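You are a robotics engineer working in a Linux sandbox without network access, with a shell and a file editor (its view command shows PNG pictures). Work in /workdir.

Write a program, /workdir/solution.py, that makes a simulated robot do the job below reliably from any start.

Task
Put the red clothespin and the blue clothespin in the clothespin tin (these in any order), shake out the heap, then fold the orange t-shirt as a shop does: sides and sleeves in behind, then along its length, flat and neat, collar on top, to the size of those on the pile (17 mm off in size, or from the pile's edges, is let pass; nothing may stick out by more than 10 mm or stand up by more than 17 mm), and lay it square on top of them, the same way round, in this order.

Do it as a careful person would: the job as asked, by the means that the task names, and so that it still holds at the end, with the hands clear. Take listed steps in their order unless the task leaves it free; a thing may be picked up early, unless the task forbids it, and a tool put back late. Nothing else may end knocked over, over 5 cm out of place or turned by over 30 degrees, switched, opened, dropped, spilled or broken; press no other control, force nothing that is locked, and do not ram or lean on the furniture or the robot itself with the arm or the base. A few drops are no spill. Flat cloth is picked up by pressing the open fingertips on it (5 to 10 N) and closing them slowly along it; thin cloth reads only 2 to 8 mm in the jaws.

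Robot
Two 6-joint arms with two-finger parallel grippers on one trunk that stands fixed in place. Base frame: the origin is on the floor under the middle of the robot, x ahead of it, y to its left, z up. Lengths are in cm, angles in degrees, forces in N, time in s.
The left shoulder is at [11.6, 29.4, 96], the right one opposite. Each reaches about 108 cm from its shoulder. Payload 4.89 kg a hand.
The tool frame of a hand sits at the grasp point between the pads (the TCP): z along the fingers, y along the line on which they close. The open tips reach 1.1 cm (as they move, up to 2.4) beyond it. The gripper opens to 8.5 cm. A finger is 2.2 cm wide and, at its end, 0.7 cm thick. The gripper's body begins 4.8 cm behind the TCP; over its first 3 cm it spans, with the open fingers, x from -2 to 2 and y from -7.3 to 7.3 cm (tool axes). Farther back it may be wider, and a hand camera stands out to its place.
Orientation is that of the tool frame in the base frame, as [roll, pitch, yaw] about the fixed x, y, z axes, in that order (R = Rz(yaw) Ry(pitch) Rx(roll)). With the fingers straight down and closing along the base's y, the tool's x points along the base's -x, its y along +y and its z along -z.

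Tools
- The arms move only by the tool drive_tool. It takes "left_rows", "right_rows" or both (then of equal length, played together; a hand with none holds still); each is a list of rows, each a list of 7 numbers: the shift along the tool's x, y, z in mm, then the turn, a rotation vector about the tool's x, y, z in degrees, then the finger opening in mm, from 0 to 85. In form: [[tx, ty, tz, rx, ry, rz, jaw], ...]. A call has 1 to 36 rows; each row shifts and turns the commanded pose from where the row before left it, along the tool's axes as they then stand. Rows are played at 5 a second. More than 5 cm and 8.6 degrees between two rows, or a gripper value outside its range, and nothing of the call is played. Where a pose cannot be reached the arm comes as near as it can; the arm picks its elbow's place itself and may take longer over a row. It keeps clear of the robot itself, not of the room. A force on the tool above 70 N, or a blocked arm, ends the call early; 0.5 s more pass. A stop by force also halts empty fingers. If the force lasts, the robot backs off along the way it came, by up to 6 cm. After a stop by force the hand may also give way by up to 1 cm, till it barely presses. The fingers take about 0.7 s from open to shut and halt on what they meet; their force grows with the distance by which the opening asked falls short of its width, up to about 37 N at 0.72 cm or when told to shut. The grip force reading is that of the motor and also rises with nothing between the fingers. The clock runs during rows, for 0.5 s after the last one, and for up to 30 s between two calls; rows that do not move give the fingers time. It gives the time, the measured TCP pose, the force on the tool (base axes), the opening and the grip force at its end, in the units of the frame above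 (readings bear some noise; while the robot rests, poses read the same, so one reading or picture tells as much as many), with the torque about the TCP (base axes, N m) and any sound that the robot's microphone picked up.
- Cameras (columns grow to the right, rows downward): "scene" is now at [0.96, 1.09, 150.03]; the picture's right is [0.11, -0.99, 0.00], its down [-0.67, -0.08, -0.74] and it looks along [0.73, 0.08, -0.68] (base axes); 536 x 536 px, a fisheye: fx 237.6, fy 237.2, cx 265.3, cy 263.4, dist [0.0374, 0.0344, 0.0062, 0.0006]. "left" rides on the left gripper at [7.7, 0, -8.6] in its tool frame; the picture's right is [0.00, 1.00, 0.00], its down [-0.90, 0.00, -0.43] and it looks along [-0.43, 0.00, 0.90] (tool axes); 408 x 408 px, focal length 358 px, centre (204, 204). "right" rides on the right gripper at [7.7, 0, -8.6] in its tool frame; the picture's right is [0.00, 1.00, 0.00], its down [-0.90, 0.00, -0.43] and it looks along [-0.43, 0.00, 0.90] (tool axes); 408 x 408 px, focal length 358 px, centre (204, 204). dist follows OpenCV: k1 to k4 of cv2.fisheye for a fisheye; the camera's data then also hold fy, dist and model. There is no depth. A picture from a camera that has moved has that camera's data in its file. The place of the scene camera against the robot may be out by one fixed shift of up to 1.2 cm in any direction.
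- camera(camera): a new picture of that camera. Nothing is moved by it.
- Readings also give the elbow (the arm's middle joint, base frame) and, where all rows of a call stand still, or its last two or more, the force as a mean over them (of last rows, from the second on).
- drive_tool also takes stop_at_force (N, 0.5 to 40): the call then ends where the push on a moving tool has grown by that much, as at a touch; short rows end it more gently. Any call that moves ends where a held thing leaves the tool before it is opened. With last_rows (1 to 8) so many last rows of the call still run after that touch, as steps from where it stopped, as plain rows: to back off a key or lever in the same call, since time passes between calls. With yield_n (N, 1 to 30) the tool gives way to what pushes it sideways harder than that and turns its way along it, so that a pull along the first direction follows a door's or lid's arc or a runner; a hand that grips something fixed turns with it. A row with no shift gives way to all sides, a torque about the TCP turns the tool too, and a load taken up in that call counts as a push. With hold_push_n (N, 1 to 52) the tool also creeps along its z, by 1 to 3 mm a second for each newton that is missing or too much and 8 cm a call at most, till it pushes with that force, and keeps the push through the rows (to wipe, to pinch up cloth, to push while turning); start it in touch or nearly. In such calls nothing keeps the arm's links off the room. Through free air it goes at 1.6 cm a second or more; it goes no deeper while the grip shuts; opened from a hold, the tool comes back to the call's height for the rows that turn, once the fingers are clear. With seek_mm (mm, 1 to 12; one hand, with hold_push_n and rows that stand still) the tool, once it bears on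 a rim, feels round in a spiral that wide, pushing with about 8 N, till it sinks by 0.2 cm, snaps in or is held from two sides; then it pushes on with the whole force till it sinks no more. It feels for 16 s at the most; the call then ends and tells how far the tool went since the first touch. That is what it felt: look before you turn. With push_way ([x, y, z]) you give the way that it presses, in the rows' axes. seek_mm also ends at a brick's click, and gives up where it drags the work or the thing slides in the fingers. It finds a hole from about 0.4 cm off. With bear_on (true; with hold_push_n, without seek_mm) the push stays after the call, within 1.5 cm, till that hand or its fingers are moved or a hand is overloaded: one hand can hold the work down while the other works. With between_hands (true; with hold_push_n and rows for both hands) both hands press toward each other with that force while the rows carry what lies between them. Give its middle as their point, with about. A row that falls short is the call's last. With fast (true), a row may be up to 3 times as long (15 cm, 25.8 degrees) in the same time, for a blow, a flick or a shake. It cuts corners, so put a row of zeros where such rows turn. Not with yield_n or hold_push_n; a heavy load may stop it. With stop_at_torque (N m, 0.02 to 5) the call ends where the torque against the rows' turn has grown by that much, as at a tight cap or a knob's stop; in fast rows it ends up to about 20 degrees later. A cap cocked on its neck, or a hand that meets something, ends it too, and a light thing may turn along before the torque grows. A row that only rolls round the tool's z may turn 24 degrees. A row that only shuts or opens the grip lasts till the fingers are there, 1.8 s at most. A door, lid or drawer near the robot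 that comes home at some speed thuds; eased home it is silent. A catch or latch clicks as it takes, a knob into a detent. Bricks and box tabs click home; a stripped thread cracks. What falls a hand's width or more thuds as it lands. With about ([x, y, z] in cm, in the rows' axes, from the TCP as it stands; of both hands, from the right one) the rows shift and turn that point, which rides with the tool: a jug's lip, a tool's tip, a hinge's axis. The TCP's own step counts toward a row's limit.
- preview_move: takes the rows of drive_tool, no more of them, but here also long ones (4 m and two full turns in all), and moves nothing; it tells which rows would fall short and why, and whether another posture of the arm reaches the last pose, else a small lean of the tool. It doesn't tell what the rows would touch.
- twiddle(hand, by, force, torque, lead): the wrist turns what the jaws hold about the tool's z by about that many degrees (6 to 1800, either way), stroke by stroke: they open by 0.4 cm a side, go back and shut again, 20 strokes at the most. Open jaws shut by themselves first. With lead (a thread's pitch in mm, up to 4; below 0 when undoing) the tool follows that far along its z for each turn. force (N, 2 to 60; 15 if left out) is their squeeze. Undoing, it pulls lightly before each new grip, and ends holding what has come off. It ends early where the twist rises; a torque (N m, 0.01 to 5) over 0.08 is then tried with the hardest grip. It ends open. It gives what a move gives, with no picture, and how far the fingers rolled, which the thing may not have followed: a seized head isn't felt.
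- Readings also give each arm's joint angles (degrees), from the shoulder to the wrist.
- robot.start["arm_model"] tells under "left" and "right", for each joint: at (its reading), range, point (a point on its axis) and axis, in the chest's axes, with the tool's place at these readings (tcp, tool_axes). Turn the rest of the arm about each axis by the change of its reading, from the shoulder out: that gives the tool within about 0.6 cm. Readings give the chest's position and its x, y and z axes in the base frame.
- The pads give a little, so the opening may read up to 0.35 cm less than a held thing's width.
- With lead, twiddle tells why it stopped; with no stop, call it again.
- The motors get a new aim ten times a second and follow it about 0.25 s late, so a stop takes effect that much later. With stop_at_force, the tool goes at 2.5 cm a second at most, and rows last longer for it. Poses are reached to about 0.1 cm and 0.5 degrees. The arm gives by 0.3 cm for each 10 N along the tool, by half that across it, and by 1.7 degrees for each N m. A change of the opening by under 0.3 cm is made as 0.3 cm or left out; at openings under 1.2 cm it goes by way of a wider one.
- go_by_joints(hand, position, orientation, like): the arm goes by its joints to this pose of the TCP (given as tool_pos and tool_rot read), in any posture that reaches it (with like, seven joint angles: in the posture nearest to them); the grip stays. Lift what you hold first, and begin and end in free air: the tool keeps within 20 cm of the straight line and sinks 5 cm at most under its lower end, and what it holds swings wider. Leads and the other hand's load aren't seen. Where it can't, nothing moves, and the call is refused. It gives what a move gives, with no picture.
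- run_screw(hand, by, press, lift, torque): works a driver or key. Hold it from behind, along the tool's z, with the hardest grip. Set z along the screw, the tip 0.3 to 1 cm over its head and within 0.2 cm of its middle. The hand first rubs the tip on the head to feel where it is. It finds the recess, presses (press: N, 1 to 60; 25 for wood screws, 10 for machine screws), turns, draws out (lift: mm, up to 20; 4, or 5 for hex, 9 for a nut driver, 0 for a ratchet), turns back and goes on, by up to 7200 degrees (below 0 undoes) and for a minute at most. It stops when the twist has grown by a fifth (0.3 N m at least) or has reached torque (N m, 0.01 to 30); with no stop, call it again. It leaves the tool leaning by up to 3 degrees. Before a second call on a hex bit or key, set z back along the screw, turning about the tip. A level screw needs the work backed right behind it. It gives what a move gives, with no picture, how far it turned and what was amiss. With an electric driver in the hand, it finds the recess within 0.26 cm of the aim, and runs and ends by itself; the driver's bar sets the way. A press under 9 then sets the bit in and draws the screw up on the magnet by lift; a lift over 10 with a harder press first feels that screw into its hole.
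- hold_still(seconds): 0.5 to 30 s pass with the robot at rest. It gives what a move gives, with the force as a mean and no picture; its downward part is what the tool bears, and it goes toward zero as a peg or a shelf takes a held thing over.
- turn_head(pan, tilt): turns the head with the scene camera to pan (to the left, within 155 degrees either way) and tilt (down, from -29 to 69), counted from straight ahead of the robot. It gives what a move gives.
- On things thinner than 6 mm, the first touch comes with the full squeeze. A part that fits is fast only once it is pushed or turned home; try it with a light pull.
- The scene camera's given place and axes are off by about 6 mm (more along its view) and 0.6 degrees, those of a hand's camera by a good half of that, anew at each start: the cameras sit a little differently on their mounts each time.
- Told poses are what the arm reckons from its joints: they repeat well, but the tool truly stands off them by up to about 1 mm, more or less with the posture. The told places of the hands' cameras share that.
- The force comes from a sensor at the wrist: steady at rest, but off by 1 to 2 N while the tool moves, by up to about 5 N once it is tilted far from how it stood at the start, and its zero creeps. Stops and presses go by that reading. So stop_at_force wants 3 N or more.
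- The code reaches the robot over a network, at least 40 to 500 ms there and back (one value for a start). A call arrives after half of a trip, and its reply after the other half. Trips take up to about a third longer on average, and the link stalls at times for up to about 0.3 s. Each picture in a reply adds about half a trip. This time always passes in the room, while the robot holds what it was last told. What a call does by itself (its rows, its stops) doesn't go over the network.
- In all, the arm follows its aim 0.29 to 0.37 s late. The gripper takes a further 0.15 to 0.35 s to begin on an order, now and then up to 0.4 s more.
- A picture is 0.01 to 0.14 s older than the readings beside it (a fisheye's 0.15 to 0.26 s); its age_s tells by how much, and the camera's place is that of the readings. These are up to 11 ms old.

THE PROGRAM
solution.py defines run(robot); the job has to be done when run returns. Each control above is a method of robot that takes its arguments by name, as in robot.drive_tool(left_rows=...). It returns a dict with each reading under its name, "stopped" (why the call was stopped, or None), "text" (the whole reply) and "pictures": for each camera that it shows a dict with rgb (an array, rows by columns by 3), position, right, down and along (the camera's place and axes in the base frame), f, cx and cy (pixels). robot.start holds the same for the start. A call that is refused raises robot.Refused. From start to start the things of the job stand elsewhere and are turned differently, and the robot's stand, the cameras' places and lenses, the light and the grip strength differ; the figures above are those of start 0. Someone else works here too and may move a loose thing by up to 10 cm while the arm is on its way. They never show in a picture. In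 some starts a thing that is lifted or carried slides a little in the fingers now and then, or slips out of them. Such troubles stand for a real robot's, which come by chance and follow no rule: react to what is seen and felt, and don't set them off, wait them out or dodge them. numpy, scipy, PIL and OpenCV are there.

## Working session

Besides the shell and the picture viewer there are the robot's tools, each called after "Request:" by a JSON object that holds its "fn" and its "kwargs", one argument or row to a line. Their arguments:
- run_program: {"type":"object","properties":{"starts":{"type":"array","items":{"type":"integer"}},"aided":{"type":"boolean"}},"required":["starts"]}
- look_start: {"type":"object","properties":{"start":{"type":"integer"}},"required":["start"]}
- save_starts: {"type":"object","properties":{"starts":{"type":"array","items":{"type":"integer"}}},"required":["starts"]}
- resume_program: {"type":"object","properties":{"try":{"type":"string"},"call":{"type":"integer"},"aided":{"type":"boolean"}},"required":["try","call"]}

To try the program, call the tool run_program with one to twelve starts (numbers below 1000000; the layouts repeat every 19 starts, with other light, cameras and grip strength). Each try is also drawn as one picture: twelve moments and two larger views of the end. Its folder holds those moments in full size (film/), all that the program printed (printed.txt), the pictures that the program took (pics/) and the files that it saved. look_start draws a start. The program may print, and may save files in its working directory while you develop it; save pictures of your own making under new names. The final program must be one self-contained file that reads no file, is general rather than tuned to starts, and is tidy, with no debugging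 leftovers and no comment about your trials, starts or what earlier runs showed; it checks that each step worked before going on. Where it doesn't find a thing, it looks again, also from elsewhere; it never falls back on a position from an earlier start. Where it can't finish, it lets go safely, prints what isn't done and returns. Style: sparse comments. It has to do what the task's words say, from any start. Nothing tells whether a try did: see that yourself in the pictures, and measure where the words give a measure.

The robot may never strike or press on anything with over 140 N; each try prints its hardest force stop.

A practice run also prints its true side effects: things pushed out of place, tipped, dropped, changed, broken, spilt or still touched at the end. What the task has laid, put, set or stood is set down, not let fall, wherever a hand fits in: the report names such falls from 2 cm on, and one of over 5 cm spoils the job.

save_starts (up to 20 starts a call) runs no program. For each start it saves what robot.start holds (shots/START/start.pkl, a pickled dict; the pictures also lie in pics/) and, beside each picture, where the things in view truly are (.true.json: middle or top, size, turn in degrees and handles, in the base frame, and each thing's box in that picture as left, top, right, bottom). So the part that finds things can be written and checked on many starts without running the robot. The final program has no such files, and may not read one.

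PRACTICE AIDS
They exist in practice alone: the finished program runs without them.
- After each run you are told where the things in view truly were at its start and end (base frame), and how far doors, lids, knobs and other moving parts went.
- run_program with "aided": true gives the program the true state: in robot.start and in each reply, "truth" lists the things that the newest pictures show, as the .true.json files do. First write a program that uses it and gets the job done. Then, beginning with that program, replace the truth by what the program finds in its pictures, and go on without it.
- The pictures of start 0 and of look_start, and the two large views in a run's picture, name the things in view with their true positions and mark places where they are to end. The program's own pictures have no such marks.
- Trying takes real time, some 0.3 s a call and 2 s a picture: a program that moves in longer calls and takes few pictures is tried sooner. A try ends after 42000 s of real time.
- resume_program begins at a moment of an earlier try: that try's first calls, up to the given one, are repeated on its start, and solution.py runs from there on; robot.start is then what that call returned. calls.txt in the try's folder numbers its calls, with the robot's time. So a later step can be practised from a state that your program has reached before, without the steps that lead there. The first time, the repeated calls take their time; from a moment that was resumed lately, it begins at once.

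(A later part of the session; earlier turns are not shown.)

```bash
cd /workdir/dev; cat src/20_sight.py src/30_hands.py
```

```text
# Half the shirt's outline: along it from the hem, and across from its middle.
HEM, ARMPIT, CUFF_LOW, CUFF, SHOULDER, COLLAR_BASE, COLLAR = np.array(
    [(0, 16), (24.8, 16), (22.5, 19.2), (30.4, 25.7), (38.4, 14.7), (42, 7.2), (43.4, 6)])
HALF = np.array([(0, 0), HEM, ARMPIT, CUFF_LOW, CUFF, SHOULDER, COLLAR_BASE, COLLAR, (42.3, 3.5), (41.9, 0)])
PRINT = np.array([26.7, 0.0])
PILE_HEIGHT = 4.5


def square_to(v):
    """The direction a quarter turn to the left."""
    return np.stack([-v[..., 1], v[..., 0]], -1)


def placed(points, pose):
    along = way(pose[2])
    return pose[:2] + np.asarray(points, float) @ np.array([along, square_to(along)])


def local(points, pose):
    along = way(pose[2])
    return (np.asarray(points, float) - pose[:2]) @ np.array([along, square_to(along)]).T


def resampled(loop, spacing, smooth=1):
    """Evenly spaced points of a closed line, with their outward normals."""
    loop = loop if cv2.contourArea(loop.astype(np.float32), True) > 0 else loop[::-1]
    loop = np.vstack([loop, loop[:1]])
    run = np.r_[0, np.cumsum(np.linalg.norm(np.diff(loop, axis=0), axis=1))]
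    marks = np.arange(spacing / 2, run[-1], spacing)
    points = np.stack([np.interp(marks, run, values) for values in loop.T], -1)
    return points, square_to(unit(np.roll(points, smooth, 0) - np.roll(points, -smooth, 0)))


def outline_of(mask, grid):
    loop = max(cv2.findContours(mask.astype(np.uint8), cv2.RETR_EXTERNAL, cv2.CHAIN_APPROX_NONE)[0], key=len)
    edge, normal = resampled(ndimage.gaussian_filter1d(grid.place(loop[:, 0, ::-1]), 1, axis=0, mode="wrap"), 0.4, 2)
    return edge + 0.5 * grid.cell * normal, normal


PATTERN = np.vstack([HALF, HALF[-2:0:-1] * [1, -1]])
PATTERN_AREA = cv2.contourArea(PATTERN.astype(np.float32))
SEAM, SEAM_NORMAL = resampled(PATTERN, 0.8)


def orange(rgb):
    red, blue, _ = tints(rgb)
    return (red > 0.3) & (red - blue > 0.7) & (blue < -0.1 - 0.3 * red)


class Sight:
    """The shirt's outline on a level plane: what every picture that shows a place takes for cloth."""

    grid = Grid((52, *TABLE[1:]))

    def __init__(self, pictures, height=0.3):
        grid = self.grid
        cloth, plain, shown = np.ones(grid.shape, bool), np.zeros(grid.shape, bool), np.zeros(grid.shape, bool)
        self.rgb = np.zeros((*grid.shape, 3), np.float32)  #dbg
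        for picture in pictures:
            rgb, seen = grid.view(picture, height)
            self.rgb[seen] = np.where(shown[seen, None], (self.rgb[seen] + rgb[seen]) / 2, rgb[seen])  #dbg
            rgb = blurred(rgb, 0.7)
            dyed = orange(rgb) & seen
            parts = blobs(morph(dyed, cv2.MORPH_OPEN, 2), 25 / grid.cell ** 2)
            near = morph(morph(sum(parts, np.zeros(grid.shape)), cv2.MORPH_CLOSE, 22), cv2.MORPH_DILATE, 2)
            inside = morph(near, cv2.MORPH_ERODE, 3)
            cloth &= ~seen | (near & dyed) | (inside & (tints(rgb)[0] > -0.03))
            plain |= dyed
            shown |= seen
        found = blobs(morph(cloth & shown, cv2.MORPH_OPEN, 1), 60 / grid.cell ** 2)
        if not found:
            raise Trouble("the t-shirt is not in view")
        self.mask = ndimage.binary_fill_holes(found[0])
        self.points = grid.xy[self.mask]
        self.middle, self.area = self.points.mean(0), len(self.points) * grid.cell ** 2
        self.depth = grid.cell * (ndimage.distance_transform_edt(self.mask) - ndimage.distance_transform_edt(~self.mask))
        self.ink = grid.xy[morph((self.depth > 0.7) & cloth & ~plain, cv2.MORPH_OPEN, 1)]
        self.whole = not (morph(self.mask, cv2.MORPH_DILATE, 2) & ~shown).any()
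        self.edge, self.normal = outline_of(self.mask, grid)
        self.tree = spatial.cKDTree(np.c_[self.edge, 2 * self.normal])

    def misfit(self, pose):
        """For each point of the pattern's outline, how far the nearest edge of like direction is, and which."""
        return self.tree.query(np.c_[placed(SEAM, pose), 2 * placed(SEAM_NORMAL, pose * [0, 0, 1])])

    def refined(self, pose):
        for reach in (3, 2, 2, 1.5, 1.2, 1, 1, 1):
            distance, nearest = self.misfit(pose)
            points, normal = placed(SEAM, pose), self.normal[nearest]
            weight = np.exp(-0.5 * (distance / reach) ** 2)[:, None]
            rows = weight * np.c_[normal, np.radians((square_to(points - pose[:2]) * normal).sum(1))]
            misses = weight[:, 0] * ((self.edge[nearest] - points) * normal).sum(1)
            pose = pose + np.linalg.solve(rows.T @ rows + 0.02 * np.eye(3), rows.T @ misses)
        return pose

    def beyond(self, pose):
        """The area of cloth that lies outside the pattern."""
        corners = np.round(self.grid.cells(placed(PATTERN, pose))[:, ::-1]).astype(np.int32)
        rest = cv2.polylines(cv2.fillPoly(self.mask.astype(np.uint8), [corners], 0), [corners], True, 0, 10)
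        return rest.sum() * self.grid.cell ** 2

    def fits(self):
        """Poses (hem's middle, heading to the collar) at which the pattern follows the edge, best first."""
        guesses = []
        for angle in range(0, 360, 6):
            spin = np.array([0, 0, angle])
            i, j = np.nonzero(self.normal[::2] @ placed(SEAM_NORMAL, spin).T > 0.96)
            shifts = self.edge[::2][i] - placed(SEAM, spin)[j] - self.middle
            votes = ndimage.gaussian_filter(np.histogram2d(*shifts.T, 100, [(-50, 50)] * 2)[0], 1)
            peaks = np.argwhere((votes == ndimage.maximum_filter(votes, 7)) & (votes > 0.8 * votes.max()))
            guesses += [(votes[tuple(peak)], np.r_[self.middle + peak - 49.5, angle]) for peak in peaks]
        scored = []
        for _, pose in sorted(guesses, key=lambda guess: -guess[0])[:30]:
            pose = self.refined(pose)
            if all(np.abs(placed(PATTERN, pose) - placed(PATTERN, other)).max() > 3 for _, other in scored):
                scored.append((0.8 * np.exp(-self.misfit(pose)[0] ** 2).sum() - 0.1 * self.beyond(pose), pose))
        return sorted(scored, key=lambda fit: -fit[0])


def extent(edge, angle):
    """The rectangle round an outline: its pose (middle of the near end, heading), length and width."""
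    points = local(edge, np.array([0, 0, angle]))
    low, high = points.min(0), points.max(0)
    return np.r_[placed((low[0], (low[1] + high[1]) / 2), np.array([0, 0, angle])), angle], *(high - low)


def side_line(edge, pose, side, start, end):
    """Slope and offset of the straight line along one side of an outline, in the pose's axes."""
    along, across = local(edge, pose).T
    chosen = (along > start) & (along < end) & (side * across > 3)
    if chosen.sum() < 8:
        raise Trouble("the cloth has no straight side")
    return stats.siegelslopes(across[chosen], along[chosen])[:2]


def squared(edge, angle):
    """The rectangle round a folded shirt that runs with its two sides."""
    pose, length, _ = extent(edge, angle)
    slope = np.mean([side_line(edge, pose, side, 0.12 * length, 0.8 * length)[0] for side in (1, -1)])
    return extent(edge, angle + np.degrees(np.arctan(slope)))


def hump(pictures, sight, levels):
    """How far the cloth's highest part stands over the rest, by the level at which two pictures of its grain agree."""
    grid, scores = Grid(np.repeat(sight.middle, 2) + (-14, 14, -14, 14), 0.14), []
    for level in levels:
        greys = [np.log(grid.view(picture, level)[0].sum(-1) + 10) for picture in pictures]
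        grains = [blurred(grey, 0.8) - blurred(grey, 3) for grey in greys]
        scores.append(blurred(np.prod([grain / np.sqrt(blurred(grain ** 2, 3) + 1e-5) for grain in grains], 0), 7))
    plain = morph(orange(blurred(grid.view(pictures[0], levels.mean())[0], 1)), cv2.MORPH_ERODE, 7)
    heights = levels[np.argmax(scores, 0)][plain & (sight.grid.read(sight.depth, grid.xy) > 1.8) & (np.max(scores, 0) > 0.4)]
    print("HUMP", len(heights), len(heights) and (np.percentile(heights, [5, 50, 90, 98, 100]) - 5).round(1))  #dbg
    return np.ptp(np.percentile(heights, (15, 98))) if len(heights) > 1000 else 0.0


def find_pile(picture):
    """The top shirt of the pile: its pose (middle of the fold, heading to the collar), length and width, or None."""
    grid = Grid()
    rgb, seen = grid.view(picture, PILE_HEIGHT - 1.1)
    red, blue, _ = tints(blurred(rgb, 0.7))
    found = blobs(morph((blue - red > 0.42) & (blue > 0.05) & seen, cv2.MORPH_CLOSE, 2), 150 / grid.cell ** 2)
    if not found:
        return None
    edge = outline_of(ndimage.binary_fill_holes(found[0]), grid)[0]
    _, sides, angle = cv2.minAreaRect(edge.astype(np.float32))
    ends = [squared(edge, wrap(angle + 90 * (sides[0] < sides[1]) + half)) for half in (0, 180)]

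    def notch(end):
        along, across = local(edge, end[0]).T
        return end[1] - along[np.abs(across) < 1.5].max()

    return max(ends, key=notch)


MAX_YAW = 150.0
PINCH_FORCE = 5.5
STRETCH = 2.0
LEAN_STEPS = sorted((10.0 * np.array(step) for step in itertools.product(range(-9, 10), repeat=2)), key=np.linalg.norm)


def both(value):
    return dict.fromkeys(HANDS, value)


def heel(rot):
    """From the lowest edge of the fingertips to their middle."""
    return 1.1 * rot[:, 0] * np.clip(rot[2, 0] / 0.15, -1, 1)


def underside(rot, opening):
    """How far the lowest edge of the open fingertips lies under their middle."""
    return 1.1 * abs(rot[2, 0]) + abs(rot[2, 1]) * (opening / 20 + 0.7)


def yaw_of(rot):
    return attitude(rot)[2]


def lean_of(rot):
    """The way in which the tips lean, as long as the lean in degrees."""
    return unit(rot[:2, 2]) * np.degrees(np.arccos(np.clip(-rot[2, 2], -1, 1)))


class Hands(Rig):
    """What the hands can do with cloth."""

    def leaning(self, hand, tip, yaw, least=0):
        """A waypoint at this yaw that leans outward just enough to reach the place."""
        arm = self.arms[hand]
        for lean in range(least, 76, 5):
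            rot = fingers_down(np.clip(yaw, -MAX_YAW + 15, MAX_YAW - 15), lean, heading(tip[:2] - arm.foot))
            if arm.reaches(tip + [1.5, 0, 1], rot):
                break
        return tip, rot

    def survey(self, middle=(78, 10), height=46, level=0.3):
        """The shirt as both hand cameras see it, from either side."""
        x = min(middle[0], 70 + 0.7 * (46 - height))
        y = np.clip(middle[1], -10, 22)
        self.travel({h: (*self.leaning(h, above((x, y + SIDE[h] * max(0.45 * height, 15)), height), -90 * SIDE[h]), 85) for h in HANDS})
        sight = Sight([self.look(h) for h in HANDS], level)
        show(self, sight)  #dbg
        return sight

    def pinch_poses(self, hand, xy, closing, yaw=0.0, care=0.6):
        """Poses with both fingertips level on the place, each with its cost.

        The best is upright, near the given yaw, and closes along the given heading; `care` weighs that last wish.
        """
        arm, choices = self.arms[hand], []
        out = xy - arm.foot
        for off in range(-180, 180, 15):
            turned = wrap(closing - 90 + off + 10) - 10
            for lean in range(-48, 49, 8):
                if abs(turned) <= (MAX_YAW if care < 1 else 182) and np.linalg.norm(out) < 94 + 0.45 * lean * (way(turned) @ unit(out)):
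                    cost = 0.7 * abs(lean) + care * abs(wrap(off, 180)) + 0.3 * max(abs(turned - yaw) - 45, 0)
                    choices.append((cost, turned, lean))
        for cost, turned, lean in sorted(choices):
            rot = fingers_down(turned, lean)
            tip = above(xy) + heel(rot)
            balls = arm.balls(tip, rot)
            if balls is not None and arm.reaches(tip + 7 * UP, rot):
                yield cost, (tip, rot), balls

    def pinch_plans(self, grips):
        """Poses for the grips at which the arms keep off each other, best first."""
        choices = [list(itertools.islice(self.pinch_poses(h, *grip), 60 if len(grips) > 1 else 1)) for h, grip in grips.items()]
        for chosen in sorted(itertools.product(*choices), key=lambda pair: sum(c[0] for c in pair)):
            if len(chosen) == 1 or gap(chosen[0][2], chosen[1][2]) > 4:
                yield {h: c[1] for h, c in zip(grips, chosen)}

    def plan_pinch(self, grips):
        return next(self.pinch_plans(grips), None)

    def leans(self, hand, tip, yaw, wanted):
        """Poses at a place that the arm reaches, the nearest to the wanted lean of the tips first."""
        arm = self.arms[hand]
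        for off in LEAN_STEPS:
            lean = np.linalg.norm(wanted + off)
            rot = fingers_down(yaw, lean, heading(wanted + off)) if lean < 67 else None
            if rot is not None and np.linalg.norm(tip[:2] - 26 * rot[:2, 2] - arm.foot) < 95:
                balls = arm.balls(tip, rot)
                if balls is not None and arm.reaches(tip + [0.4, 0, 1], rot):
                    yield off @ off, (tip, rot), balls

    def plan_pair(self, wishes):
        """Poses of both hands as near to their wishes (place, yaw, lean) as the arms allow, or None."""
        for count in (2, 25):
            choices = [list(itertools.islice(self.leans(h, *wishes[h]), count)) for h in HANDS]
            for left, right in sorted(itertools.product(*choices), key=lambda pair: pair[0][0] + pair[1][0]):
                if gap(left[2], right[2]) > 4.5:
                    return {"left": left[1], "right": right[1]}
        return None

    def plan_route(self, poses, wishes):
        """Clear routes from the poses through a row of wishes for each hand, or None."""
        routes = {h: [] for h in HANDS}
        for pair in zip(wishes["left"], wishes["right"]):
            found = self.plan_pair(dict(zip(HANDS, pair)))
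            if found is None:
                return None
            for hand in HANDS:
                routes[hand].append(found[hand])
        return routes if self.clear(routes, poses, 2.5) else None

    def pressed(self, hand, force):
        """Where to command a hand that touches the table so that it presses with this force."""
        return self.tip(hand) + self.give(hand) + UP * np.clip((self.force(hand)[2] - force) * GIVE, -0.35, 0.6)

    def stroke(self, places, openings, still=both((0, 0)), thickness=0, lifts=()):
        """Runs the jaws through the openings, one a row; the finger that lies toward `still` stays in place.

        The slight sway keeps the rows from waiting for the fingers.
        """
        tracks = {}
        for hand, tip in places.items():
            rot = self.pose(hand)[1]
            follow = np.r_[rot[:2, 1] * np.clip(2 * rot[:2, 1] @ still[hand], -1, 1), -abs(rot[2, 1])] / 20
            before = np.maximum([self.jaw[hand], *openings], thickness)
            track = [(tip + 0.04 * (-1) ** i * rot[:, 0] + (before[0] - before[i]) * follow, rot, jaw) for i, jaw in enumerate(openings)]
            tracks[hand] = track + [(track[-1][0] + lift * UP, rot, openings[-1]) for lift in lifts]
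        self.play(tracks)

    def hover(self, poses, opening):
        """Brings the hands over their places; a hand that has none, and holds nothing, makes way."""
        goals = {h: (*self.lifted(h, *pose), opening) for h, pose in poses.items()}
        if not any(self.holds(h) for h in HANDS):
            self.travel({h: goals.get(h, self.rest(h)) for h in HANDS})
        elif self.move({h: [goal] for h, goal in goals.items()}):
            raise Trouble("the arms are in each other's way")

    def close_on_cloth(self, hands, opening, **how):
        openings = [*np.arange(opening, 12, -5.5), 0, 0, 0]
        self.stroke({h: self.pressed(h, PINCH_FORCE) for h in hands}, openings, **how)

    def pinch(self, poses, opening, deeper, least=0.05, **how):
        """Presses the open fingertips on the cloth and closes them along it; a hand that gets too little tries deeper in."""
        self.hover(poses, opening)
        for heights in ((4.2,), (3, 3, 3), (3, 3, 3)):
            self.move({h: [(tip + z * UP, rot, opening) for z in (*heights, 1.5, 0.4, 0)] for h, (tip, rot) in poses.items()})
            if V.get("peek"): [self.look(h) for h in poses]  #dbg
            self.close_on_cloth(poses, opening, **how)
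            if V.get("peek"): [self.look(h) for h in poses]  #dbg
            poses = {h: (tip + np.r_[deeper[h], 0], rot) for h, (tip, rot) in poses.items() if self.width(h) <= least}
            if not poses:
                return
            print("MISSED", list(poses))  #dbg
            opening += 4
        if not all(self.holds(h) for h in poses):
            raise Trouble("the cloth is not in the fingers")

    def let_go(self, hands):
        self.stroke({h: self.tip(h) for h in hands}, (26, 26))

    def brush_off(self, outward):
        """Lets go just over the table and leaves along it, which brushes out what the fingers had gathered."""
        routes = {}
        for hand in HANDS:
            tip, rot = self.pose(hand)
            last = self.leaning(hand, above(tip[:2] + 6 * outward, 4), yaw_of(rot))[1]
            level = max(underside(rot, 26), underside(last, 26)) + V.get("brush", 0.3)
            routes[hand] = [(above(tip[:2] + run * outward, level), rot, 26) for run in (0.1, 0.2, 0.3, 0.5)]
            routes[hand] += [(above(tip[:2] + run * outward, level + rise), last) for run, rise in ((5.5, 0), (6, 3))]
        self.move(routes, step=1.6)

    def rub(self, poses, opening, shifts):
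        """Presses the open fingertips on the cloth and slides them, and the cloth under them."""
        self.hover(poses, opening)
        self.move({h: [(tip + z * UP, rot) for z in (4.2, 1.5, 0.4, 0)] for h, (tip, rot) in poses.items()})
        starts = {h: self.pressed(h, V.get("rub", PINCH_FORCE - 1) if shifts[h].any() else PINCH_FORCE + 2) for h in poses}
        ends = {h: starts[h] + np.r_[shifts[h], 0] for h in poses}
        self.move({h: [(starts[h],), (ends[h],), (ends[h] + 2.4 * UP,)] for h in poses}, step=1.2)

    def carry(self, routes, **options):
        """Moves what the hands hold, and makes sure that they still do."""
        stopped = self.move(routes, **options)
        if not all(self.holds(h) for h in routes):
            raise Trouble("the cloth slipped from the fingers")
        if stopped and "stop_at_force" not in options:
            raise Trouble(stopped)

    def pull_taut(self):
        """Draws the hands apart until the cloth is straight between them; gives their distance."""
        line = self.tip("left") - self.tip("right")
        room = (56 - np.linalg.norm(line)) / 2
        self.carry({h: [(self.tip(h) + SIDE[h] * room * unit(line),)] for h in HANDS}, step=0.5, stop_at_force=3)
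        return np.linalg.norm(self.tip("left") - self.tip("right")) - STRETCH

    def shake(self, places):
        swings = [np.array([-3.0, 0, -2.0]) * k for k in (0, 2, 2, 0, 0, 2, 2, 0, 0)]
        self.play({h: [(tip + swing, self.pose(h)[1], 0) for swing in swings] for h, tip in places.items()}, fast=True)
        if not all(self.holds(h) for h in places):
            raise Trouble("the cloth slipped from the fingers")


def show(rig, sight, pose=None, marks=(), text=""):  #dbg
    im = np.clip(sight.rgb, 0, 255).astype(np.uint8); px = lambda xy: np.round(sight.grid.cells(np.asarray(xy)[..., :2])[..., ::-1]).astype(np.int32)  #dbg
    if pose is not None:  #dbg
        for p, d in zip(px(placed(SEAM, pose)), sight.misfit(pose)[0]): cv2.circle(im, tuple(map(int, p)), 1, (0, 255, 0) if d < 1 else (255, 0, 255), -1)  #dbg
    for xy, closing, *_ in marks: cv2.polylines(im, [px([xy + 1.4 * way(closing), xy - 1.4 * way(closing)])], 0, (0, 255, 255), 2)  #dbg
    cv2.putText(im, "%.0fs A%.0f %s" % (rig.now["t"], sight.area, text), (130, 75), 0, 0.55, (255, 255, 0), 1)  #dbg
    cv2.imwrite("top_%03d.png" % rig.shots, im[55:, 20:420, ::-1] if sight.middle[1] > -8 else im[55:, 190:, ::-1]); print("SIGHT", rig.shots, round(sight.area), sight.whole, text, flush=True)  #dbg
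```

```bash
cd /workdir/dev; cat src/40_unfold.py
```

```text
FLAT = np.array([74.0, -10.5, 90.0])
DRAG = 12.5
TOP_EDGE = unit(SHOULDER - CUFF)
OPENING = 26.0


def on_side(point, side):
    return np.asarray(point) * [1, side]


def inset(sight, xy, depth):
    """The place nearest to xy that lies so deep inside the cloth's edge."""
    inner = sight.grid.xy[np.abs(sight.depth - min(depth, sight.depth.max())) < 0.15]
    inner = inner[inner[:, 0] > TABLE[0] + 1.8]
    if not len(inner):
        raise Trouble("the t-shirt is not on the table")
    return inner[np.argmin(np.linalg.norm(inner - xy, axis=1))]


def into_cloth(sight, xy):
    return unit(sight.points[np.linalg.norm(sight.points - xy, axis=1) < 5].mean(0) - xy)


def tip_grip(sight, tip, depth=1.3):
    """A pinch across a tip of the cloth."""
    inward = into_cloth(sight, tip)
    return inset(sight, tip + 1.5 * depth * inward, depth), heading(inward) + 90


def side_grips(sight, pose, side):
    """Pinches on one side of the shirt: the left hand's at the sleeve's end, the right hand's at the hem."""
    edge = on_side(local(sight.edge, pose), side)
    grips = {}
    for hand, corner, along, outward in (("left", CUFF, TOP_EDGE, (0.1, 1)), ("right", HEM, np.array([1.0, 0]), (-0.8, 0.6))):
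        found = edge[np.argmin(np.linalg.norm(edge - corner - 5 * np.array(outward), axis=1))]
        xy = inset(sight, placed(on_side(found + 2 * along, side), pose), 1.4)
        grips[hand] = (xy, pose[2] + heading(on_side(along, side)) + 90)
    return grips


def take(hands, sight, poses):
    deeper = {h: 1.5 * into_cloth(sight, (tip - heel(rot))[:2]) for h, (tip, rot) in poses.items()}
    hands.pinch(poses, OPENING, deeper, lifts=(1.5, 4.5))


def lay_in_line(hands, hand):
    """Lets the shirt hang from one hand and lays it along the table's edge, lowest point first."""
    yaw = yaw_of(hands.pose(hand)[1])
    start, end, height = ((72, -8), (68, 47), 54) if hand == "left" else ((70, 28), (66, -12), 42)
    top = hands.leaning(hand, above(start, height), yaw)
    idle = OTHER[hand]
    if not hands.clear({hand: [top]}, margin=8):
        hands.move({idle: [(hands.tip(idle) + 4 * UP,), hands.rest(idle)]})
    hands.carry({hand: [top]})
    hands.shake({hand: top[0]})
    hands.carry({hand: [hands.leaning(hand, above(end, 2), yaw)]})
    hands.let_go([hand])


def take_crossed(hands, sight, wishes, twist):
    """Pinches the nearer point and carries it round the other one, until the other hand gets at that."""
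    near, far = sorted(HANDS, key=lambda h: wishes[h][0][0])
    pivot = wishes[far][0]
    radius = min(np.linalg.norm(wishes[near][0] - pivot), 28)
    first = hands.plan_pinch({near: wishes[near]})
    if first is None:
        raise Trouble("the t-shirt is out of reach")
    resting = hands.rest(far)
    for _, pose, _ in itertools.islice(hands.pinch_poses(far, *wishes[far]), 0, 40, 4):
        for angle in range(20, 91, 10):
            aside = hands.leaning(near, above(pivot + radius * way(180 - SIDE[near] * angle), 6), yaw_of(first[near][1]) + twist / 2)
            route = {far: [(), hands.lifted(far, *pose), pose], near: [aside]}
            if aside[0][0] > TABLE[0] - 4 and hands.clear(route, {far: resting, **first}, 4):
                take(hands, sight, first)
                hands.carry({near: [aside]})
                take(hands, sight, {far: pose})
                return {far: pose, **first}
    raise Trouble("the t-shirt is out of reach")


def take_two(hands, sight, grips):
    """Pinches with both hands; gives their yaws once the line between them runs across the robot."""
    twist = wrap(90 - heading(grips["left"][0] - grips["right"][0]))
    wishes = {h: (*grips[h], -60 * SIDE[h] - twist) for h in HANDS}
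    poses = hands.plan_pinch(wishes) if abs(twist) < 105 else None
    if poses:
        take(hands, sight, poses)
    else:
        print("CROSSED", round(twist))  #dbg
        poses = take_crossed(hands, sight, wishes, twist)
    return {h: yaw_of(poses[h][1]) + twist for h in HANDS}


def hang_from_two(hands, yaws, x, height, tilt=0.0):
    """Lifts the shirt by both hands, pulls it straight and shakes it; gives the distance of the hands."""
    line = hands.tip("left") - hands.tip("right")
    span, middle = np.linalg.norm(line), (hands.tip("left") + hands.tip("right"))[:2] / 2
    start = {h: yaw_of(hands.pose(h)[1]) for h in HANDS}

    def at(hand, share, apart):
        level, rise = way(share * tilt)
        arm = SIDE[hand] * apart / 2 * np.r_[level * way(heading(line) + share * wrap(90 - heading(line))), rise]
        return above(middle + share * ((x, 7) - middle), 5 + share * (height - 5)) + arm

    routes = {h: [hands.leaning(h, at(h, u, span), start[h] + u * (yaws[h] - start[h])) for u in (0.33, 0.67)] for h in HANDS}
    for h in HANDS:
        routes[h].append((at(h, 1, span), hands.leaning(h, at(h, 1, span) + [2, 0, 2], yaws[h])[1]))
    hands.carry(routes)
    span = hands.pull_taut()
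    print("SPAN", span)  #dbg
    hands.shake({h: at(h, 1, span) for h in HANDS})
    return span


def lay_inward(hands, yaws, span):
    stops = ((96, 7, 36), (63, 10, 1.5))
    hands.carry({h: [hands.leaning(h, above((x, y + SIDE[h] * span / 2), z), yaws[h]) for x, y, z in stops] for h in HANDS})
    hands.let_go(HANDS)


def spread(hands, sight, grips):
    """Shakes the shirt out between both hands and lays it toward the robot."""
    yaws = take_two(hands, sight, grips)
    lay_inward(hands, yaws, hang_from_two(hands, yaws, 96, 36))


def lay_sideways(hands, sight, grips, to_turn):
    """Shakes the shirt out by one side and draws it over the table's edge, collar to the left; tells what came of it.

    If it comes to lie face up, or was not held by its very corners, it is drawn on until its other side can be taken.
    """
    yaws = take_two(hands, sight, grips)
    tilt = V.get("tilt", 8)
    span = hang_from_two(hands, yaws, 68, 48, tilt)
    if span > 39:
        lay_inward(hands, yaws, span)
        return "spread"

    def at(x, height, slant, apart=span, hanging=False, aside=0.0):
        length, lead = apart * way(slant)
        right = above((x, FLAT[1] + 2 + aside + np.clip(33 - span, -4, 4) / 2), height)
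        places = {"left": right + ((0, length, lead) if hanging else (lead, length, 0)), "right": right}
        return {h: hands.leaning(h, places[h], yaws[h] - slant) for h in HANDS}

    x, slant, eased = FLAT[0] + 12.6, V.get("slant", 14), max(span - 1.5, min(span, 30))
    steps = [at(50, 42, tilt, hanging=True), at(50, 4, tilt, hanging=True), at(60, 3, tilt), at(x - 4, 3, tilt), at(x, 1, slant, eased)]
    hands.carry({h: [step[h] for step in steps] for h in HANDS}, step=4.8)
    sight = Sight([hands.look("scene")])
    to_turn = to_turn or span < 27.5 or face_up(sight, FLAT)
    print("LAID", face_up(sight, FLAT), sight.points[:, 0].min().round(1), to_turn)  #dbg
    if to_turn and sight.points[:, 0].min() < TABLE[0] + 2:
        hands.carry({h: [place] for h, place in at(x + DRAG, 1.5, slant + 3, eased, aside=-1.5).items()})
    if to_turn:
        hands.let_go(HANDS)
        return "turn"
    hands.brush_off(way(-20))
    return "side"


def matched(sight, pose, start, end, side):
    """The share of a stretch of the pattern's outline that the cloth's edge follows."""
    distance = sight.misfit(pose)[0]
    points = on_side(SEAM, side)
    between = np.linalg.norm(points - start, axis=1) + np.linalg.norm(points - end, axis=1) < np.linalg.norm(end - start) + 0.3
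    return np.mean(distance[between] < 1.3)


def face_up(sight, pose):
    """Whether the print shows on the chest."""
    return np.sum(np.linalg.norm(sight.ink - placed(PRINT, pose), axis=1) < 9) * sight.grid.cell ** 2 > 3


def open_sides(sight, fits):
    """Sides of the shirt that can be told by a flat sleeve or by the hem, as (pose, side), best first.

    The side by which it will come to lie face down counts more.
    """
    sides = []
    for score, pose in fits[:6]:
        beyond = sight.beyond(pose)
        hem = min(matched(sight, pose, on_side(HEM, -1), HEM, 1), max(matched(sight, pose, HEM, HEM + (12, 0), side) for side in (1, -1)))
        for side in (1, -1):
            cuff, top = matched(sight, pose, CUFF_LOW, CUFF, side), matched(sight, pose, CUFF, COLLAR_BASE, side)
            corner, pit, sleeve = sight.grid.read(sight.depth, placed(on_side([HEM, ARMPIT + (-4.5, 1.5), CUFF], side), pose))
            by_sleeve = min(cuff, top) > 0.35 and score + 20 * (cuff + top) > 64 and corner > -10 and pit < -0.6 and beyond < 60
            by_hem = hem > 0.78 and score > max(28, fits[0][0] - 4) and beyond < 110 and sleeve > -10
            by_body = score > max(48, fits[0][0] - 1) and sight.area > 0.72 * PATTERN_AREA
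            print("   side", round(score), pose.round(), side, "cuff %.2f top %.2f hem %.2f corner %.1f pit %.1f sleeve %.1f beyond %.0f" % (cuff, top, hem, corner, pit, sleeve, beyond), by_sleeve, by_hem, by_body) if cuff + top > 0.8 or hem > 0.7 or score == fits[0][0] else 0  #dbg
            if by_sleeve or by_hem or by_body:
                turns_down = (side > 0) == face_up(sight, pose) and min(corner, sleeve) > -4
                sides.append((score + 20 * (cuff + top + by_sleeve) + (corner + sleeve) / 2 + turns_down * (70 if by_body else 10), pose, side))
    return [(pose, side) for _, pose, side in sorted(sides, key=lambda entry: -entry[0])]


def lies_in_place(sight, pose):
    """Whether the shirt lies open and face down with its collar to the left; the near sleeve may hang."""
    off = placed((20, 0), pose) - placed((20, 0), FLAT)
    print("   place?", pose.round(1), off.round(1), round(sight.area / PATTERN_AREA, 2), sight.beyond(pose), face_up(sight, pose))  #dbg
    return (abs(wrap(pose[2] - FLAT[2] - 2)) < 14 and np.abs(off - (1, 0)).max() < 5.5 and not face_up(sight, pose)
            and sight.area > 0.72 * PATTERN_AREA and sight.beyond(pose) < 70)


def lies_flat(sight, pose, leeway):
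    outline = placed(SEAM, pose)
    misses = np.abs(sight.grid.read(sight.depth, outline))
    at_neck = misses[(SEAM[:, 0] > SHOULDER[0]) & (np.abs(SEAM[:, 1]) < 11)].max()
    body = misses[(outline[:, 0] > TABLE[0] + 1) & (SEAM[:, 0] < CUFF_LOW[0] - 2)]
    sleeve = sight.grid.read(sight.depth, placed((31, -19.5), pose))[0]
    print("   flat?", pose.round(1), "neck %.1f body %.2f %.2f sleeve %.1f" % (at_neck, body.mean(), body.max(), sleeve), leeway)  #dbg
    return sleeve > 0 and max(at_neck / 1.8, body.mean() / 0.9, body.max() / 3.5) < leeway


def hem_lack(sight, pose, side):
    """How far a corner of the hem falls short of its place, in the pose's axes."""
    along, across = on_side(local(sight.edge, pose), side).T
    due = min(HEM[1], pose[0] - TABLE[0]) if side > 0 else HEM[1]
    hem = np.median([0, *along[(np.abs(across - 9) < 2.5) & (along < 16)]])
    flank = np.median([due, *across[(np.abs(along - hem - 5) < 2.5) & (across > 6)]])
    return np.array([-max(hem, 0), side * np.clip(due - flank, 0, 3.5)])


def smooth_out(hands, sight, pose):
    """Holds the shoulder down and strokes the hem's corners out to their places, as long as that helps."""
    worth = {1: 10.0, -1: 10.0}
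    for _ in range(5):
        lacks = {side: hem_lack(sight, pose, side) for side in worth}
        sizes = {side: np.linalg.norm(lack) for side, lack in lacks.items() if V.get("lack", 1.2) < np.linalg.norm(lack) < worth[side]}
        print("   lacks", pose.round(1), {side: lack.round(1).tolist() for side, lack in lacks.items()})  #dbg
        if not sizes:
            break
        side = max(sizes, key=sizes.get)
        lack, worth[side] = lacks[side], 0.75 * sizes[side]
        spots = {"left": np.array([34, 6 * side]), "right": on_side((2.2, 10), side) - lack}
        grips = {h: (np.maximum(placed(spots[h], pose), (TABLE[0] + 4.5, TABLE[2])), pose[2] + 90, -90 * SIDE[h]) for h in HANDS}
        poses = hands.plan_pinch(grips)
        show(hands, sight, pose, grips.values(), "smooth")  #dbg
        if poses:
            pull = lack + V.get("overpull", 1.2) * unit(spots["right"] - spots["left"])
            hands.rub(poses, 55, {"left": np.zeros(2), "right": placed(pull, pose * [0, 0, 1])})
            sight = hands.survey()
            pose = sight.refined(pose)
    return sight, pose


def tips_of(sight):
    """The corners of the outline's hull."""
    return cv2.approxPolyDP(cv2.convexHull(sight.edge.astype(np.float32)), 1.5, True)[:, 0].astype(float)


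def farthest(some, others):
    """The two points that lie farthest apart, the left one first."""
    return sorted(max(itertools.product(some, others), key=lambda pair: np.linalg.norm(pair[0] - pair[1])), key=lambda xy: -xy[1])


def lay_down(hands):
    """Lays whatever the hands still hold on the middle of the table, and opens them."""
    def routes(holding):
        middle = np.mean([hands.tip(h) for h in holding], 0)
        stops = [above((70, 14), 30), above((84, 14), 3)] if middle[2] > TABLE_Z + 4 or middle[0] < 75 else [above(middle, 2)]
        return {h: [hands.leaning(h, hands.tip(h) - middle + stop, yaw_of(hands.pose(h)[1])) for stop in stops] for h in holding}

    holding = [h for h in HANDS if hands.holds(h)]
    if len(holding) == 2 and not hands.clear(routes(holding), margin=5):
        holding = ["left"]
    if len(holding) == 1:
        idle = OTHER[holding[0]]
        hands.let_go([idle])
        with contextlib.suppress(Trouble):
            hands.travel({idle: hands.rest(idle)})
    if holding:
        hands.move(routes(holding))
    if min(hands.jaw.values()) < 4:
        hands.let_go(HANDS)


def put_down(hands):
    """After a slip, lays the shirt in line if one hand still has it; gives the hands that held it."""
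    holding = [h for h in HANDS if hands.holds(h)]
    if len(holding) == 1:
        hands.let_go([OTHER[holding[0]]])
        with contextlib.suppress(Trouble):
            lay_in_line(hands, holding[0])
    lay_down(hands)
    return holding


def next_move(hands, sight, fits, moves, held):
    """What to do with the shirt next, and by which grips.

    Hung from any point, its lowest point is a corner. Hung from two corners, it shows a whole side.
    """
    def in_reach(grips):
        return all(hands.plan_pinch({h: grip}) for h, grip in grips.items())

    if sum(move in ("side", "turn") for move in moves[-6:]) < 6 and moves[-2:] != ["side", "failed"]:
        for side in open_sides(sight, fits):
            grips = side_grips(sight, *side)
            cuff, hem = (grips[h][0] for h in HANDS)
            again = moves[-1:] == ["turn"] and np.linalg.norm((cuff + hem) / 2 - np.mean(held, 0)) < 14
            if np.linalg.norm(cuff - hem) > 15 and not again and in_reach(grips):
                return "side", grips
    tips = tips_of(sight)
    fresh = [tip for tip in tips if all(np.linalg.norm(tip - xy) > 10 for xy in held)] or list(tips)
    ends = farthest(fresh, fresh)
    across = moves[-1:] != ["line"] and float(np.linalg.norm(ends[0] - ends[1])) > 29
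    ends = ends if across else farthest(fresh, tips)
    grips = {h: tip_grip(sight, end) for h, end in zip(HANDS, ends)}
    worn = moves[-2 - across:] == ["spread"] * (2 + across) or moves[-2:] == ["spread", "failed"]
    if len(moves) > 1 and not worn and (across or np.linalg.norm(ends[0] - ends[1]) > 34) and in_reach(grips):
        return "spread", grips
    fresh.sort(key=lambda tip: -min(np.linalg.norm(tip - xy) for xy in held or [sight.middle]))
    depth = 3.0 if sight.area < 0.23 * PATTERN_AREA else 1.3
    grips = next(filter(in_reach, ({h: tip_grip(sight, tip, depth)} for h in HANDS for tip in fresh)), None)
    if grips is None:
        raise Trouble("the t-shirt is out of reach")
    return "line", grips


def shake_out(hands):
    """Works the shirt open until it lies ready for folding; gives its sight and pose."""
    middle, held, moves = (80, 6), [], []
    for _ in range(V.get("rounds", 18)):
        sight = hands.survey(middle)
        if not sight.whole and moves[-1:] != ["turn"]:
            sight = hands.survey(sight.middle)
        fits = sight.fits() if sight.area > 0.4 * PATTERN_AREA else []
        if moves[-1:] in (["side"], ["turn"]):
            fits = sorted(((score + 8 * (abs(wrap(pose[2] - FLAT[2])) < 25), pose) for score, pose in fits), key=lambda fit: -fit[0])
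        if moves[-1:] == ["side"] and fits and lies_in_place(sight, fits[0][1]):
            sight, pose = smooth_out(hands, sight, fits[0][1])
            if lies_flat(sight, pose, min(0.75 + 0.25 * moves.count("side"), 2)):
                return sight, pose
            fits = sight.fits()
        if time.time() - T0 > V.get("wall", 1e9): break  #dbg
        move, grips = next_move(hands, sight, fits, moves, held)
        show(hands, sight, fits[0][1] if move == "side" else None, grips.values(), move)  #dbg
        moves.append(move)
        try:
            if move == "side":
                moves[-1] = lay_sideways(hands, sight, grips, moves[-3:] == ["side"] * 3)
            elif move == "spread":
                spread(hands, sight, grips)
            else:
                take(hands, sight, hands.plan_pinch(grips))
                lay_in_line(hands, *grips)
            held = [hands.tip(h)[:2] for h in grips]
        except Trouble as trouble:
            print("Taking hold anew:", trouble)
            laid = put_down(hands)
            moves.append("line" if len(laid) == 1 else "failed")
            held = [hands.tip(h)[:2] for h in laid] or [xy for xy, _ in grips.values()]
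        middle = (70, 22) if moves[-1] == "line" else (78, 10)
    raise Trouble("the t-shirt did not come to lie open")
```

```bash
cd /workdir/dev; cat src/50_fold.py; cat devmain.py; cat build.py
```

```text
STRIP_X = 84.0
SIZE_LIMIT = 1.55
HEM_OPENING = 30.0


def fold_route(hands, poses, shifts, crease, inward, level, bend, arch, run):
    """Routes that lay what the hands pinch over the crease and then run on out of it, or None.

    The fingers let go at the height `level`; `bend` is the length that the crease takes up.
    """
    wishes = {}
    for hand, (tip, rot) in poses.items():
        start = (tip - heel(rot))[:2] + shifts[hand]
        reach = (crease - start) @ inward - bend / 2
        arc = [way(angle) for angle in (0, 45, 90, 135, 180)]
        shares = [(1 - cos) / 2 for cos, _ in arc]
        heights = [max(1 + share * (level - 1), min(0.8 * reach, arch) * sin) for share, (_, sin) in zip(shares, arc)]
        places = [above(start + heel(rot)[:2] / 2 + 2 * share * reach * inward, z) for share, z in zip(shares, heights)]
        places[0][2] = tip[2] + 1
        places += [places[-1] + np.r_[(run + more) * inward, rise] for more, rise in ((0, V.get("rise", -0.4)), (0.5, 5))]
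        leans = [lean_of(rot) + share * (-V.get("fold_lean", 35) * inward - lean_of(rot)) for share in [*shares, 1, 1]]
        wishes[hand] = [(place, yaw_of(rot), lean) for place, lean in zip(places, leans)]
    return hands.plan_route(poses, wishes)


def plan_fold(choices, route_from):
    """The first choice of poses from which the hands can go through the fold."""
    poses = next(filter(route_from, choices), None)
    if poses is None:
        raise Trouble("the fold is out of reach")
    return poses


def fold_over(hands, routes, inward):
    if routes is None:
        raise Trouble("the fold is out of reach")
    print("FOLD", {h: [(p.round(1).tolist(), lean_of(r).round().tolist(), round(yaw_of(r))) for p, r in routes[h]] for h in HANDS})  #dbg
    hands.carry({h: [(hands.tip(h) + 0.7 * UP,), routes[h][0], (), *routes[h][:-2]] for h in HANDS}, step=3)
    hands.look("left"); hands.look("right")  #dbg
    hands.move({h: [(hands.tip(h) + np.r_[run * inward, 0], None, 20) for run in (0.1, 0.2, 0.3, 0.6)] + routes[h][-2:] for h in HANDS}, step=2.2)


def corner_near(sight, pose, corner, outward):
    """Where the cloth has the pattern's corner, in the pose's axes."""
    edge = local(sight.edge, pose)
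    return edge[np.argmin(np.linalg.norm(edge - corner - 5 * unit(outward), axis=1))]


def fold_side(hands, sight, pose, side, crease, goal):
    """Draws the shirt by one side to the goal pose, and folds that side in, with its sleeve.

    The crease runs through two points given in the pose's axes.
    """
    start, end = placed(crease, goal)
    inward, depth = -side * square_to(unit(end - start)), V.get("fold_inset", 1.2)
    cuff, hem = (corner_near(sight, pose, *on_side(pair, side)) for pair in ((CUFF, (0.1, 1)), (HEM, (-1, 1))))
    spots = {"left": cuff + on_side((-0.5, -depth - 0.7), side), "right": hem + on_side((1.5, -depth), side)}
    grips = {h: (inset(sight, placed(spots[h], pose), depth), heading(inward), -90 * SIDE[h]) for h in HANDS}
    shifts = {h: placed(spots[h], goal) - placed(spots[h], pose) for h in HANDS}
    shifts["right"] -= 0.5 * max(HEM[1] - side * hem[1] - 0.6, 0) * inward
    print("   corners", cuff.round(1), hem.round(1), pose.round(1), goal.round(1))  #dbg
    show(hands, sight, pose, grips.values(), "fold %d" % side)  #dbg

    def route_from(poses):
        return fold_route(hands, poses, shifts, start, inward, V.get("level", 1.9) + 0.25 * side, 0.8, 10, 3.5)

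    poses = plan_fold(itertools.islice(hands.pinch_plans(grips), 0, 90, 6), route_from)
    hands.pinch(poses, V.get("fold_opening", 23), both(0.5 * inward), still=both(inward))
    fold_over(hands, route_from({h: hands.pose(h) for h in HANDS}), inward)


def fold_sides(hands, sight, pose, width):
    """Folds both sides in; gives the heading of the strip that is left.

    The strip narrows toward the hem, so that its lower half will lie hidden behind the upper one.
    """
    marks, widths = np.array([0, 40.0]), width + np.array(V.get("narrow", (-3.3, -1.1)))
    angle = pose[2] + np.clip(92 - pose[2], -8, 8)
    x, y = placed((30, 0), pose)
    goal = np.r_[(max(STRIP_X, x + 2), y + np.clip(FLAT[1] - 0.5 - pose[1], -2, 2)) - 30 * way(angle), angle]
    fold_side(hands, sight, pose, -1, np.c_[marks, -widths / 2], goal)
    sight = hands.survey((80, 10))
    pose = sight.refined(goal)
    edge = np.polyval(side_line(sight.edge, pose, -1, 4, 37), marks)
    print("FAR EDGE off", (edge + widths / 2).round(1).tolist(), pose.round(1))  #dbg
    if np.any(np.abs(edge + widths / 2) > V.get("limit", (3.5, 2.2))):
        raise Trouble("the first side lies askew")
    fold_side(hands, sight, pose, 1, np.c_[marks, edge + widths], pose)
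    return pose[2] + heading((marks[1], (edge + widths / 2) @ (-1, 1)))


def hem_poses(hands, spots, angle):
    """Poses that pinch both side folds at the hem, so that each hand gets both layers; the best first."""
    def choices(hand, tilts, leans, yaws):
        for tilt, lean, yaw in itertools.product(tilts, leans, yaws):
            rot = turn(UP, angle - 90) @ turn([0, SIDE[hand], 0], tilt) @ fingers_down(90 + yaw, -lean)
            tip = above(spots[hand] + heel(rot)[:2] / 2, underside(rot, HEM_OPENING) - 0.15)
            balls = hands.arms[hand].balls(tip, rot)
            if balls is not None and hands.arms[hand].reaches(tip + (0.5, 0, 6), rot):
                yield 2 * abs(tilt - V.get("hem_tilt", 8)) + 0.7 * abs(lean) + abs(yaw), (tip, rot), balls

    pairs = itertools.product(choices("left", (8, 0, -6), range(0, 49, 8), (0, 15, 30)), choices("right", range(8, 33, 6), (15, 0, -15), (0,)))
    for left, right in sorted(pairs, key=lambda pair: pair[0][0] + pair[1][0]):
        if gap(left[2], right[2]) > 5.5:
            yield {"left": left[1], "right": right[1]}


def fold_length(hands, angle, length, width):
    """Lays the hem over onto the shoulders; gives the packet's pose (middle of the fold, heading to the collar) and width."""
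    sight = hands.survey((80, 10), 38, 0.5)
    strip, long, wide = squared(sight.edge, angle)
    print("STRIP", strip.round(1), long, wide, [np.round(side_line(sight.edge, strip, s, 4, 37), 3) for s in (1, -1)])  #dbg
    if abs(wide - width) > V.get("limit", SIZE_LIMIT + 0.4):
        raise Trouble("the sides are not folded to size")
    strip[:2] = placed((long - COLLAR[0], 0), strip)
    inward, edge = way(strip[2]), local(sight.edge, strip)
    spots, shifts = {}, {}
    for hand in HANDS:
        across = side_line(sight.edge, strip, -SIDE[hand], 2, 10)[1] + SIDE[hand] * (HEM_OPENING / 20 - 0.5)
        hem = np.median([0, *edge[(np.abs(edge[:, 1] - across - 1.5 * SIDE[hand]) < 1) & (edge[:, 0] < 20), 0]])
        spots[hand], shifts[hand] = placed((hem + V.get("hem_inset", 1.6), across), strip), -0.5 * max(hem - 0.6, 0) * inward
        print("   hem", hand, round(hem, 1), round(across, 1))  #dbg
    show(hands, sight, strip, [(xy, strip[2] + 90) for xy in spots.values()], "length")  #dbg

    def route_from(poses):
        return fold_route(hands, poses, shifts, placed((COLLAR[0] - length, 0), strip), inward, 3.0, V.get("bend", 6.4), 15, 1.5)

    poses = plan_fold(itertools.islice(hem_poses(hands, spots, strip[2]), 0, 60, 3), route_from)
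    middle = {h: SIDE[h] * square_to(inward) for h in HANDS}
    V["peek"] = True  #dbg
    hands.pinch(poses, HEM_OPENING, both(0.5 * inward), 0.22, still=middle)
    V["peek"] = False  #dbg
    fold_over(hands, route_from({h: hands.pose(h) for h in HANDS}), inward)
    sight = hands.survey((80, 20), 34, 0.9)
    packet, long, wide = squared(sight.edge, strip[2])
    show(hands, sight, None, (), "packet %.1f x %.1f" % (long, wide))  #dbg
    if max(abs(long - length), abs(wide - width)) > V.get("limit", SIZE_LIMIT + 1):
        raise Trouble("the t-shirt is not folded to size")
    sides = [side_line(sight.edge, packet, side, 0.1 * long, 0.8 * long)[1] for side in (1, -1)]
    print("PACKET", packet.round(1), np.round(sides, 1))  #dbg
    return np.r_[placed((0, np.mean(sides)), packet), packet[2]], sides[0] - sides[1]

import sys, traceback
STARTS=[[51.56, 47.58, 108.7], [48.02, 35.55, 104.77], [46.96, 37.92, 108.81], [49.77, 42.37, 105.94], [44.55, 42.95, 105.82], [50.48, 53.3, 101.81], [60.03, 42.79, 105.07], [62.37, 47.93, 101.67], [62.48, 46.49, 103.58], [46.52, 39.58, 101.62], [54.48, 51.62, 110.63], [52.68, 53.24, 102.97], [57.72, 45.57, 107.72], [50.66, 42.48, 109.15], [60.19, 44.39, 104.46], [60.28, 47.09, 107.26], [51.66, 47.24, 103.86], [49.25, 50.39, 108.47], [44.63, 44.69, 105.59]]
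def run(robot):
    real=sys.stdout; sys.stdout=open('log.txt','w',buffering=1)
    k=int(np.argmin(np.linalg.norm(np.array(STARTS)-robot.start['left_tool_pos'],axis=1)))
    try:
        experiment(robot,k)
    except BaseException as e:
        traceback.print_exc(file=sys.stdout); print('EXC',repr(e)[:150],file=real)
    finally:
        sys.stdout.flush(); sys.stdout=real
import sys,glob,pickle,re
# usage: build.py out main.py [rel]
out=sys.argv[1]; files=sorted(glob.glob('/workdir/dev/src/[0-8]*.py'))+[a for a in sys.argv[2:] if a.endswith('.py')]
rel='rel' in sys.argv
s=''.join(open(f).read() for f in files)
if rel:
    s=''.join(l.replace('#rel ','') for l in s.splitlines(True) if not l.rstrip().endswith('#dbg'))
    s=re.sub(r'\n{4,}','\n\n\n',s); s=re.sub(r'\n\n\n(    )',r'\n\n\1',s)
else:
    s+='\nDEV_MODEL='+repr(pickle.load(open('/workdir/shots/0/start.pkl','rb'))['arm_model'])+'\n'
open(out,'w').write(s.rstrip()+'\n'); compile(s,out,'exec')
```

```bash
cd /workdir/runs; ls | tail -60 | tr '\n' ' '; cat /tmp/bv.py; cat /tmp/ang.py | head -40; cat /tmp/sm.sh; nproc; free -g
```

```text
005_start10 005_start11 005_start2 005_start3 005_start4 005_start5 005_start6 005_start7 005_start8 005_start9 006_start5 007_start2 008_start0 008_start1 008_start10 008_start11 008_start2 008_start3 008_start4 008_start5 008_start6 008_start7 008_start8 008_start9 009_start10 009_start11 009_start12 009_start13 009_start14 009_start15 009_start16 009_start17 009_start18 009_start7 009_start8 009_start9 010_start19 010_start20 010_start21 010_start22 010_start23 010_start24 010_start25 010_start26 010_start27 010_start28 010_start29 010_start30 011_start31 011_start32 011_start33 011_start34 011_start35 011_start36 011_start37 011_start38 011_start39 011_start40 011_start41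 011_start42 # bv.py cols dir:n ... top views with truth corners (hem cyan, cuffs yellow, neck white)
import sys; sys.path.insert(0,'/tmp'); from ang import *
ims=[]; cols=int(sys.argv[1])
for a in sys.argv[2:]:
    d,n=a.split(':'); n=int(n); p=pic(d,n-1); im=cv2.imread(f'/workdir/runs/{d}/top_{n:03d}.png')[:330]; im=cv2.resize(im,None,fx=1.2,fy=1.2); im=np.clip((im.astype(float)-40)*1.5,0,255).astype(np.uint8)
    T=p.truth.get('orange t-shirt')
    if T:
        for q,c in zip(T['own_corners']+[T['neck']],[(255,0,0)]*2+[(0,255,255)]*2+[(255,255,255)]):
            r,cc=Sight.grid.cells(q[:2]); cv2.circle(im,(int((cc-20)*1.2),int((r-55)*1.2)),4,c,-1)
    im=im[100:,30:].copy(); cv2.putText(im,a,(3,13),0,.45,(0,255,255),1); ims.append(im)
ims+=[ims[0]*0]*(-len(ims)%cols)
cv2.imwrite('/tmp/o.png',np.vstack([np.hstack(ims[i:i+cols]) for i in range(0,len(ims),cols)]))
import sys,re,ast,glob,pickle; sys.path.insert(0,'/workdir/dev')
from sol import *
src=open('/tmp/big.py').read()
def pic(d,n):
    s=pickle.load(open(glob.glob('/workdir/runs/%s/shot_%03d_*.pkl'%(d,n))[0],'rb')); c=s['camera']
    if c=='scene': return Picture(s['data'])
    p=remounted(Picture(s['data']),s['mount'][c]); rot=Rotation.from_euler('xyz',s['now'][c+'_tool_rot'],degrees=True).as_matrix()
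    p.hide_fingers(np.array(s['now'][c+'_tool_pos'])+TIP*rot[:,2],rot,s['now'][c+'_grip_width']); p.truth=s['truth']; return p
def foldang(edge,pose):
    a,c=local(edge,pose).T; m=(np.abs(c)<7)&(a<5); s=stats.siegelslopes(a[m],c[m]); return -np.degrees(np.arctan(s[0])),s[1]
if __name__=='__main__':
  for d in sys.argv[1:]:
    log=open(f'/workdir/runs/{d}/log.txt').read()
    n=int(re.findall(r'SIGHT (\d+) \d+ \w+ length',log)[-1]); s0=Sight([pic(d,n-2),pic(d,n-1)],.5); st,sl,sw=squared(s0.edge,92)
    up=st[2]+np.degrees(np.mean([side_line(s0.edge,st,x,23,39)[0] for x in(1,-1)]))
    n=int(re.findall(r'SIGHT (\d+) \d+ \w+ packet',log)[-1]); s=Sight([pic(d,n-2),pic(d,n-1)],.9); p,l,w=squared(s.edge,st[2]); fa,fo=foldang(s.edge,p)
    out='%s strip %.1f upper %.1f L%.1f | packet %.1f fold %+.1f L %.1f moved %+.1f'%(d[-2:],st[2],up,sl,p[2],fa,l,local(placed((l,0),p),st)[0]-sl)
    m=re.findall(r'SIGHT (\d+) \d+ \w+ stack',log)
    if m:
        n=int(m[0]); s=Sight([pic(d,n-2),pic(d,n-1)],5.5); pl=re.findall(r'PILE \[(.*?)\] (\S+)',log[:log.index('LAY {')])[-1]; pa=float(pl[1])
        q,l2,w2=squared(s.edge,pa); f2,_=foldang(s.edge,q)
        out+=' | laid %+.1f foldedge %+.1f sides %s  predicted %+.1f'%(q[2]-pa,q[2]-pa+f2,[round(np.degrees(side_line(s.edge,q,x,2,18)[0]),1) for x in(1,-1)],up-p[2]-fa)
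    print(out)
for d in "$@"; do echo "== $d: $(grep "^SIGHT" $d/log.txt | awk 'NF>4{printf "%s ", $5}' | sed 's/stack //g') $(grep -o "^\[[0-9.]*|[0-9]*\]" $d/log.txt | tail -1)"; grep "^FAR EDGE\|^STRIP\|packet [0-9]\|^STACK\|Not done\|anew\|Error\|^TAKE\|stopped\|other arm" $d/log.txt | sed "s/array//g; s/\([0-9]\.[0-9][0-9][0-9]\)[0-9]*/\1/g; s/{'name.*top_z': \([0-9.]*\).*/top \1/" | grep -v "as was asked" | cut -c1-190; done
2
               total        used        free      shared  buff/cache   available
Mem:               3           0           3           0           0           3
Swap:              0           0           0
```

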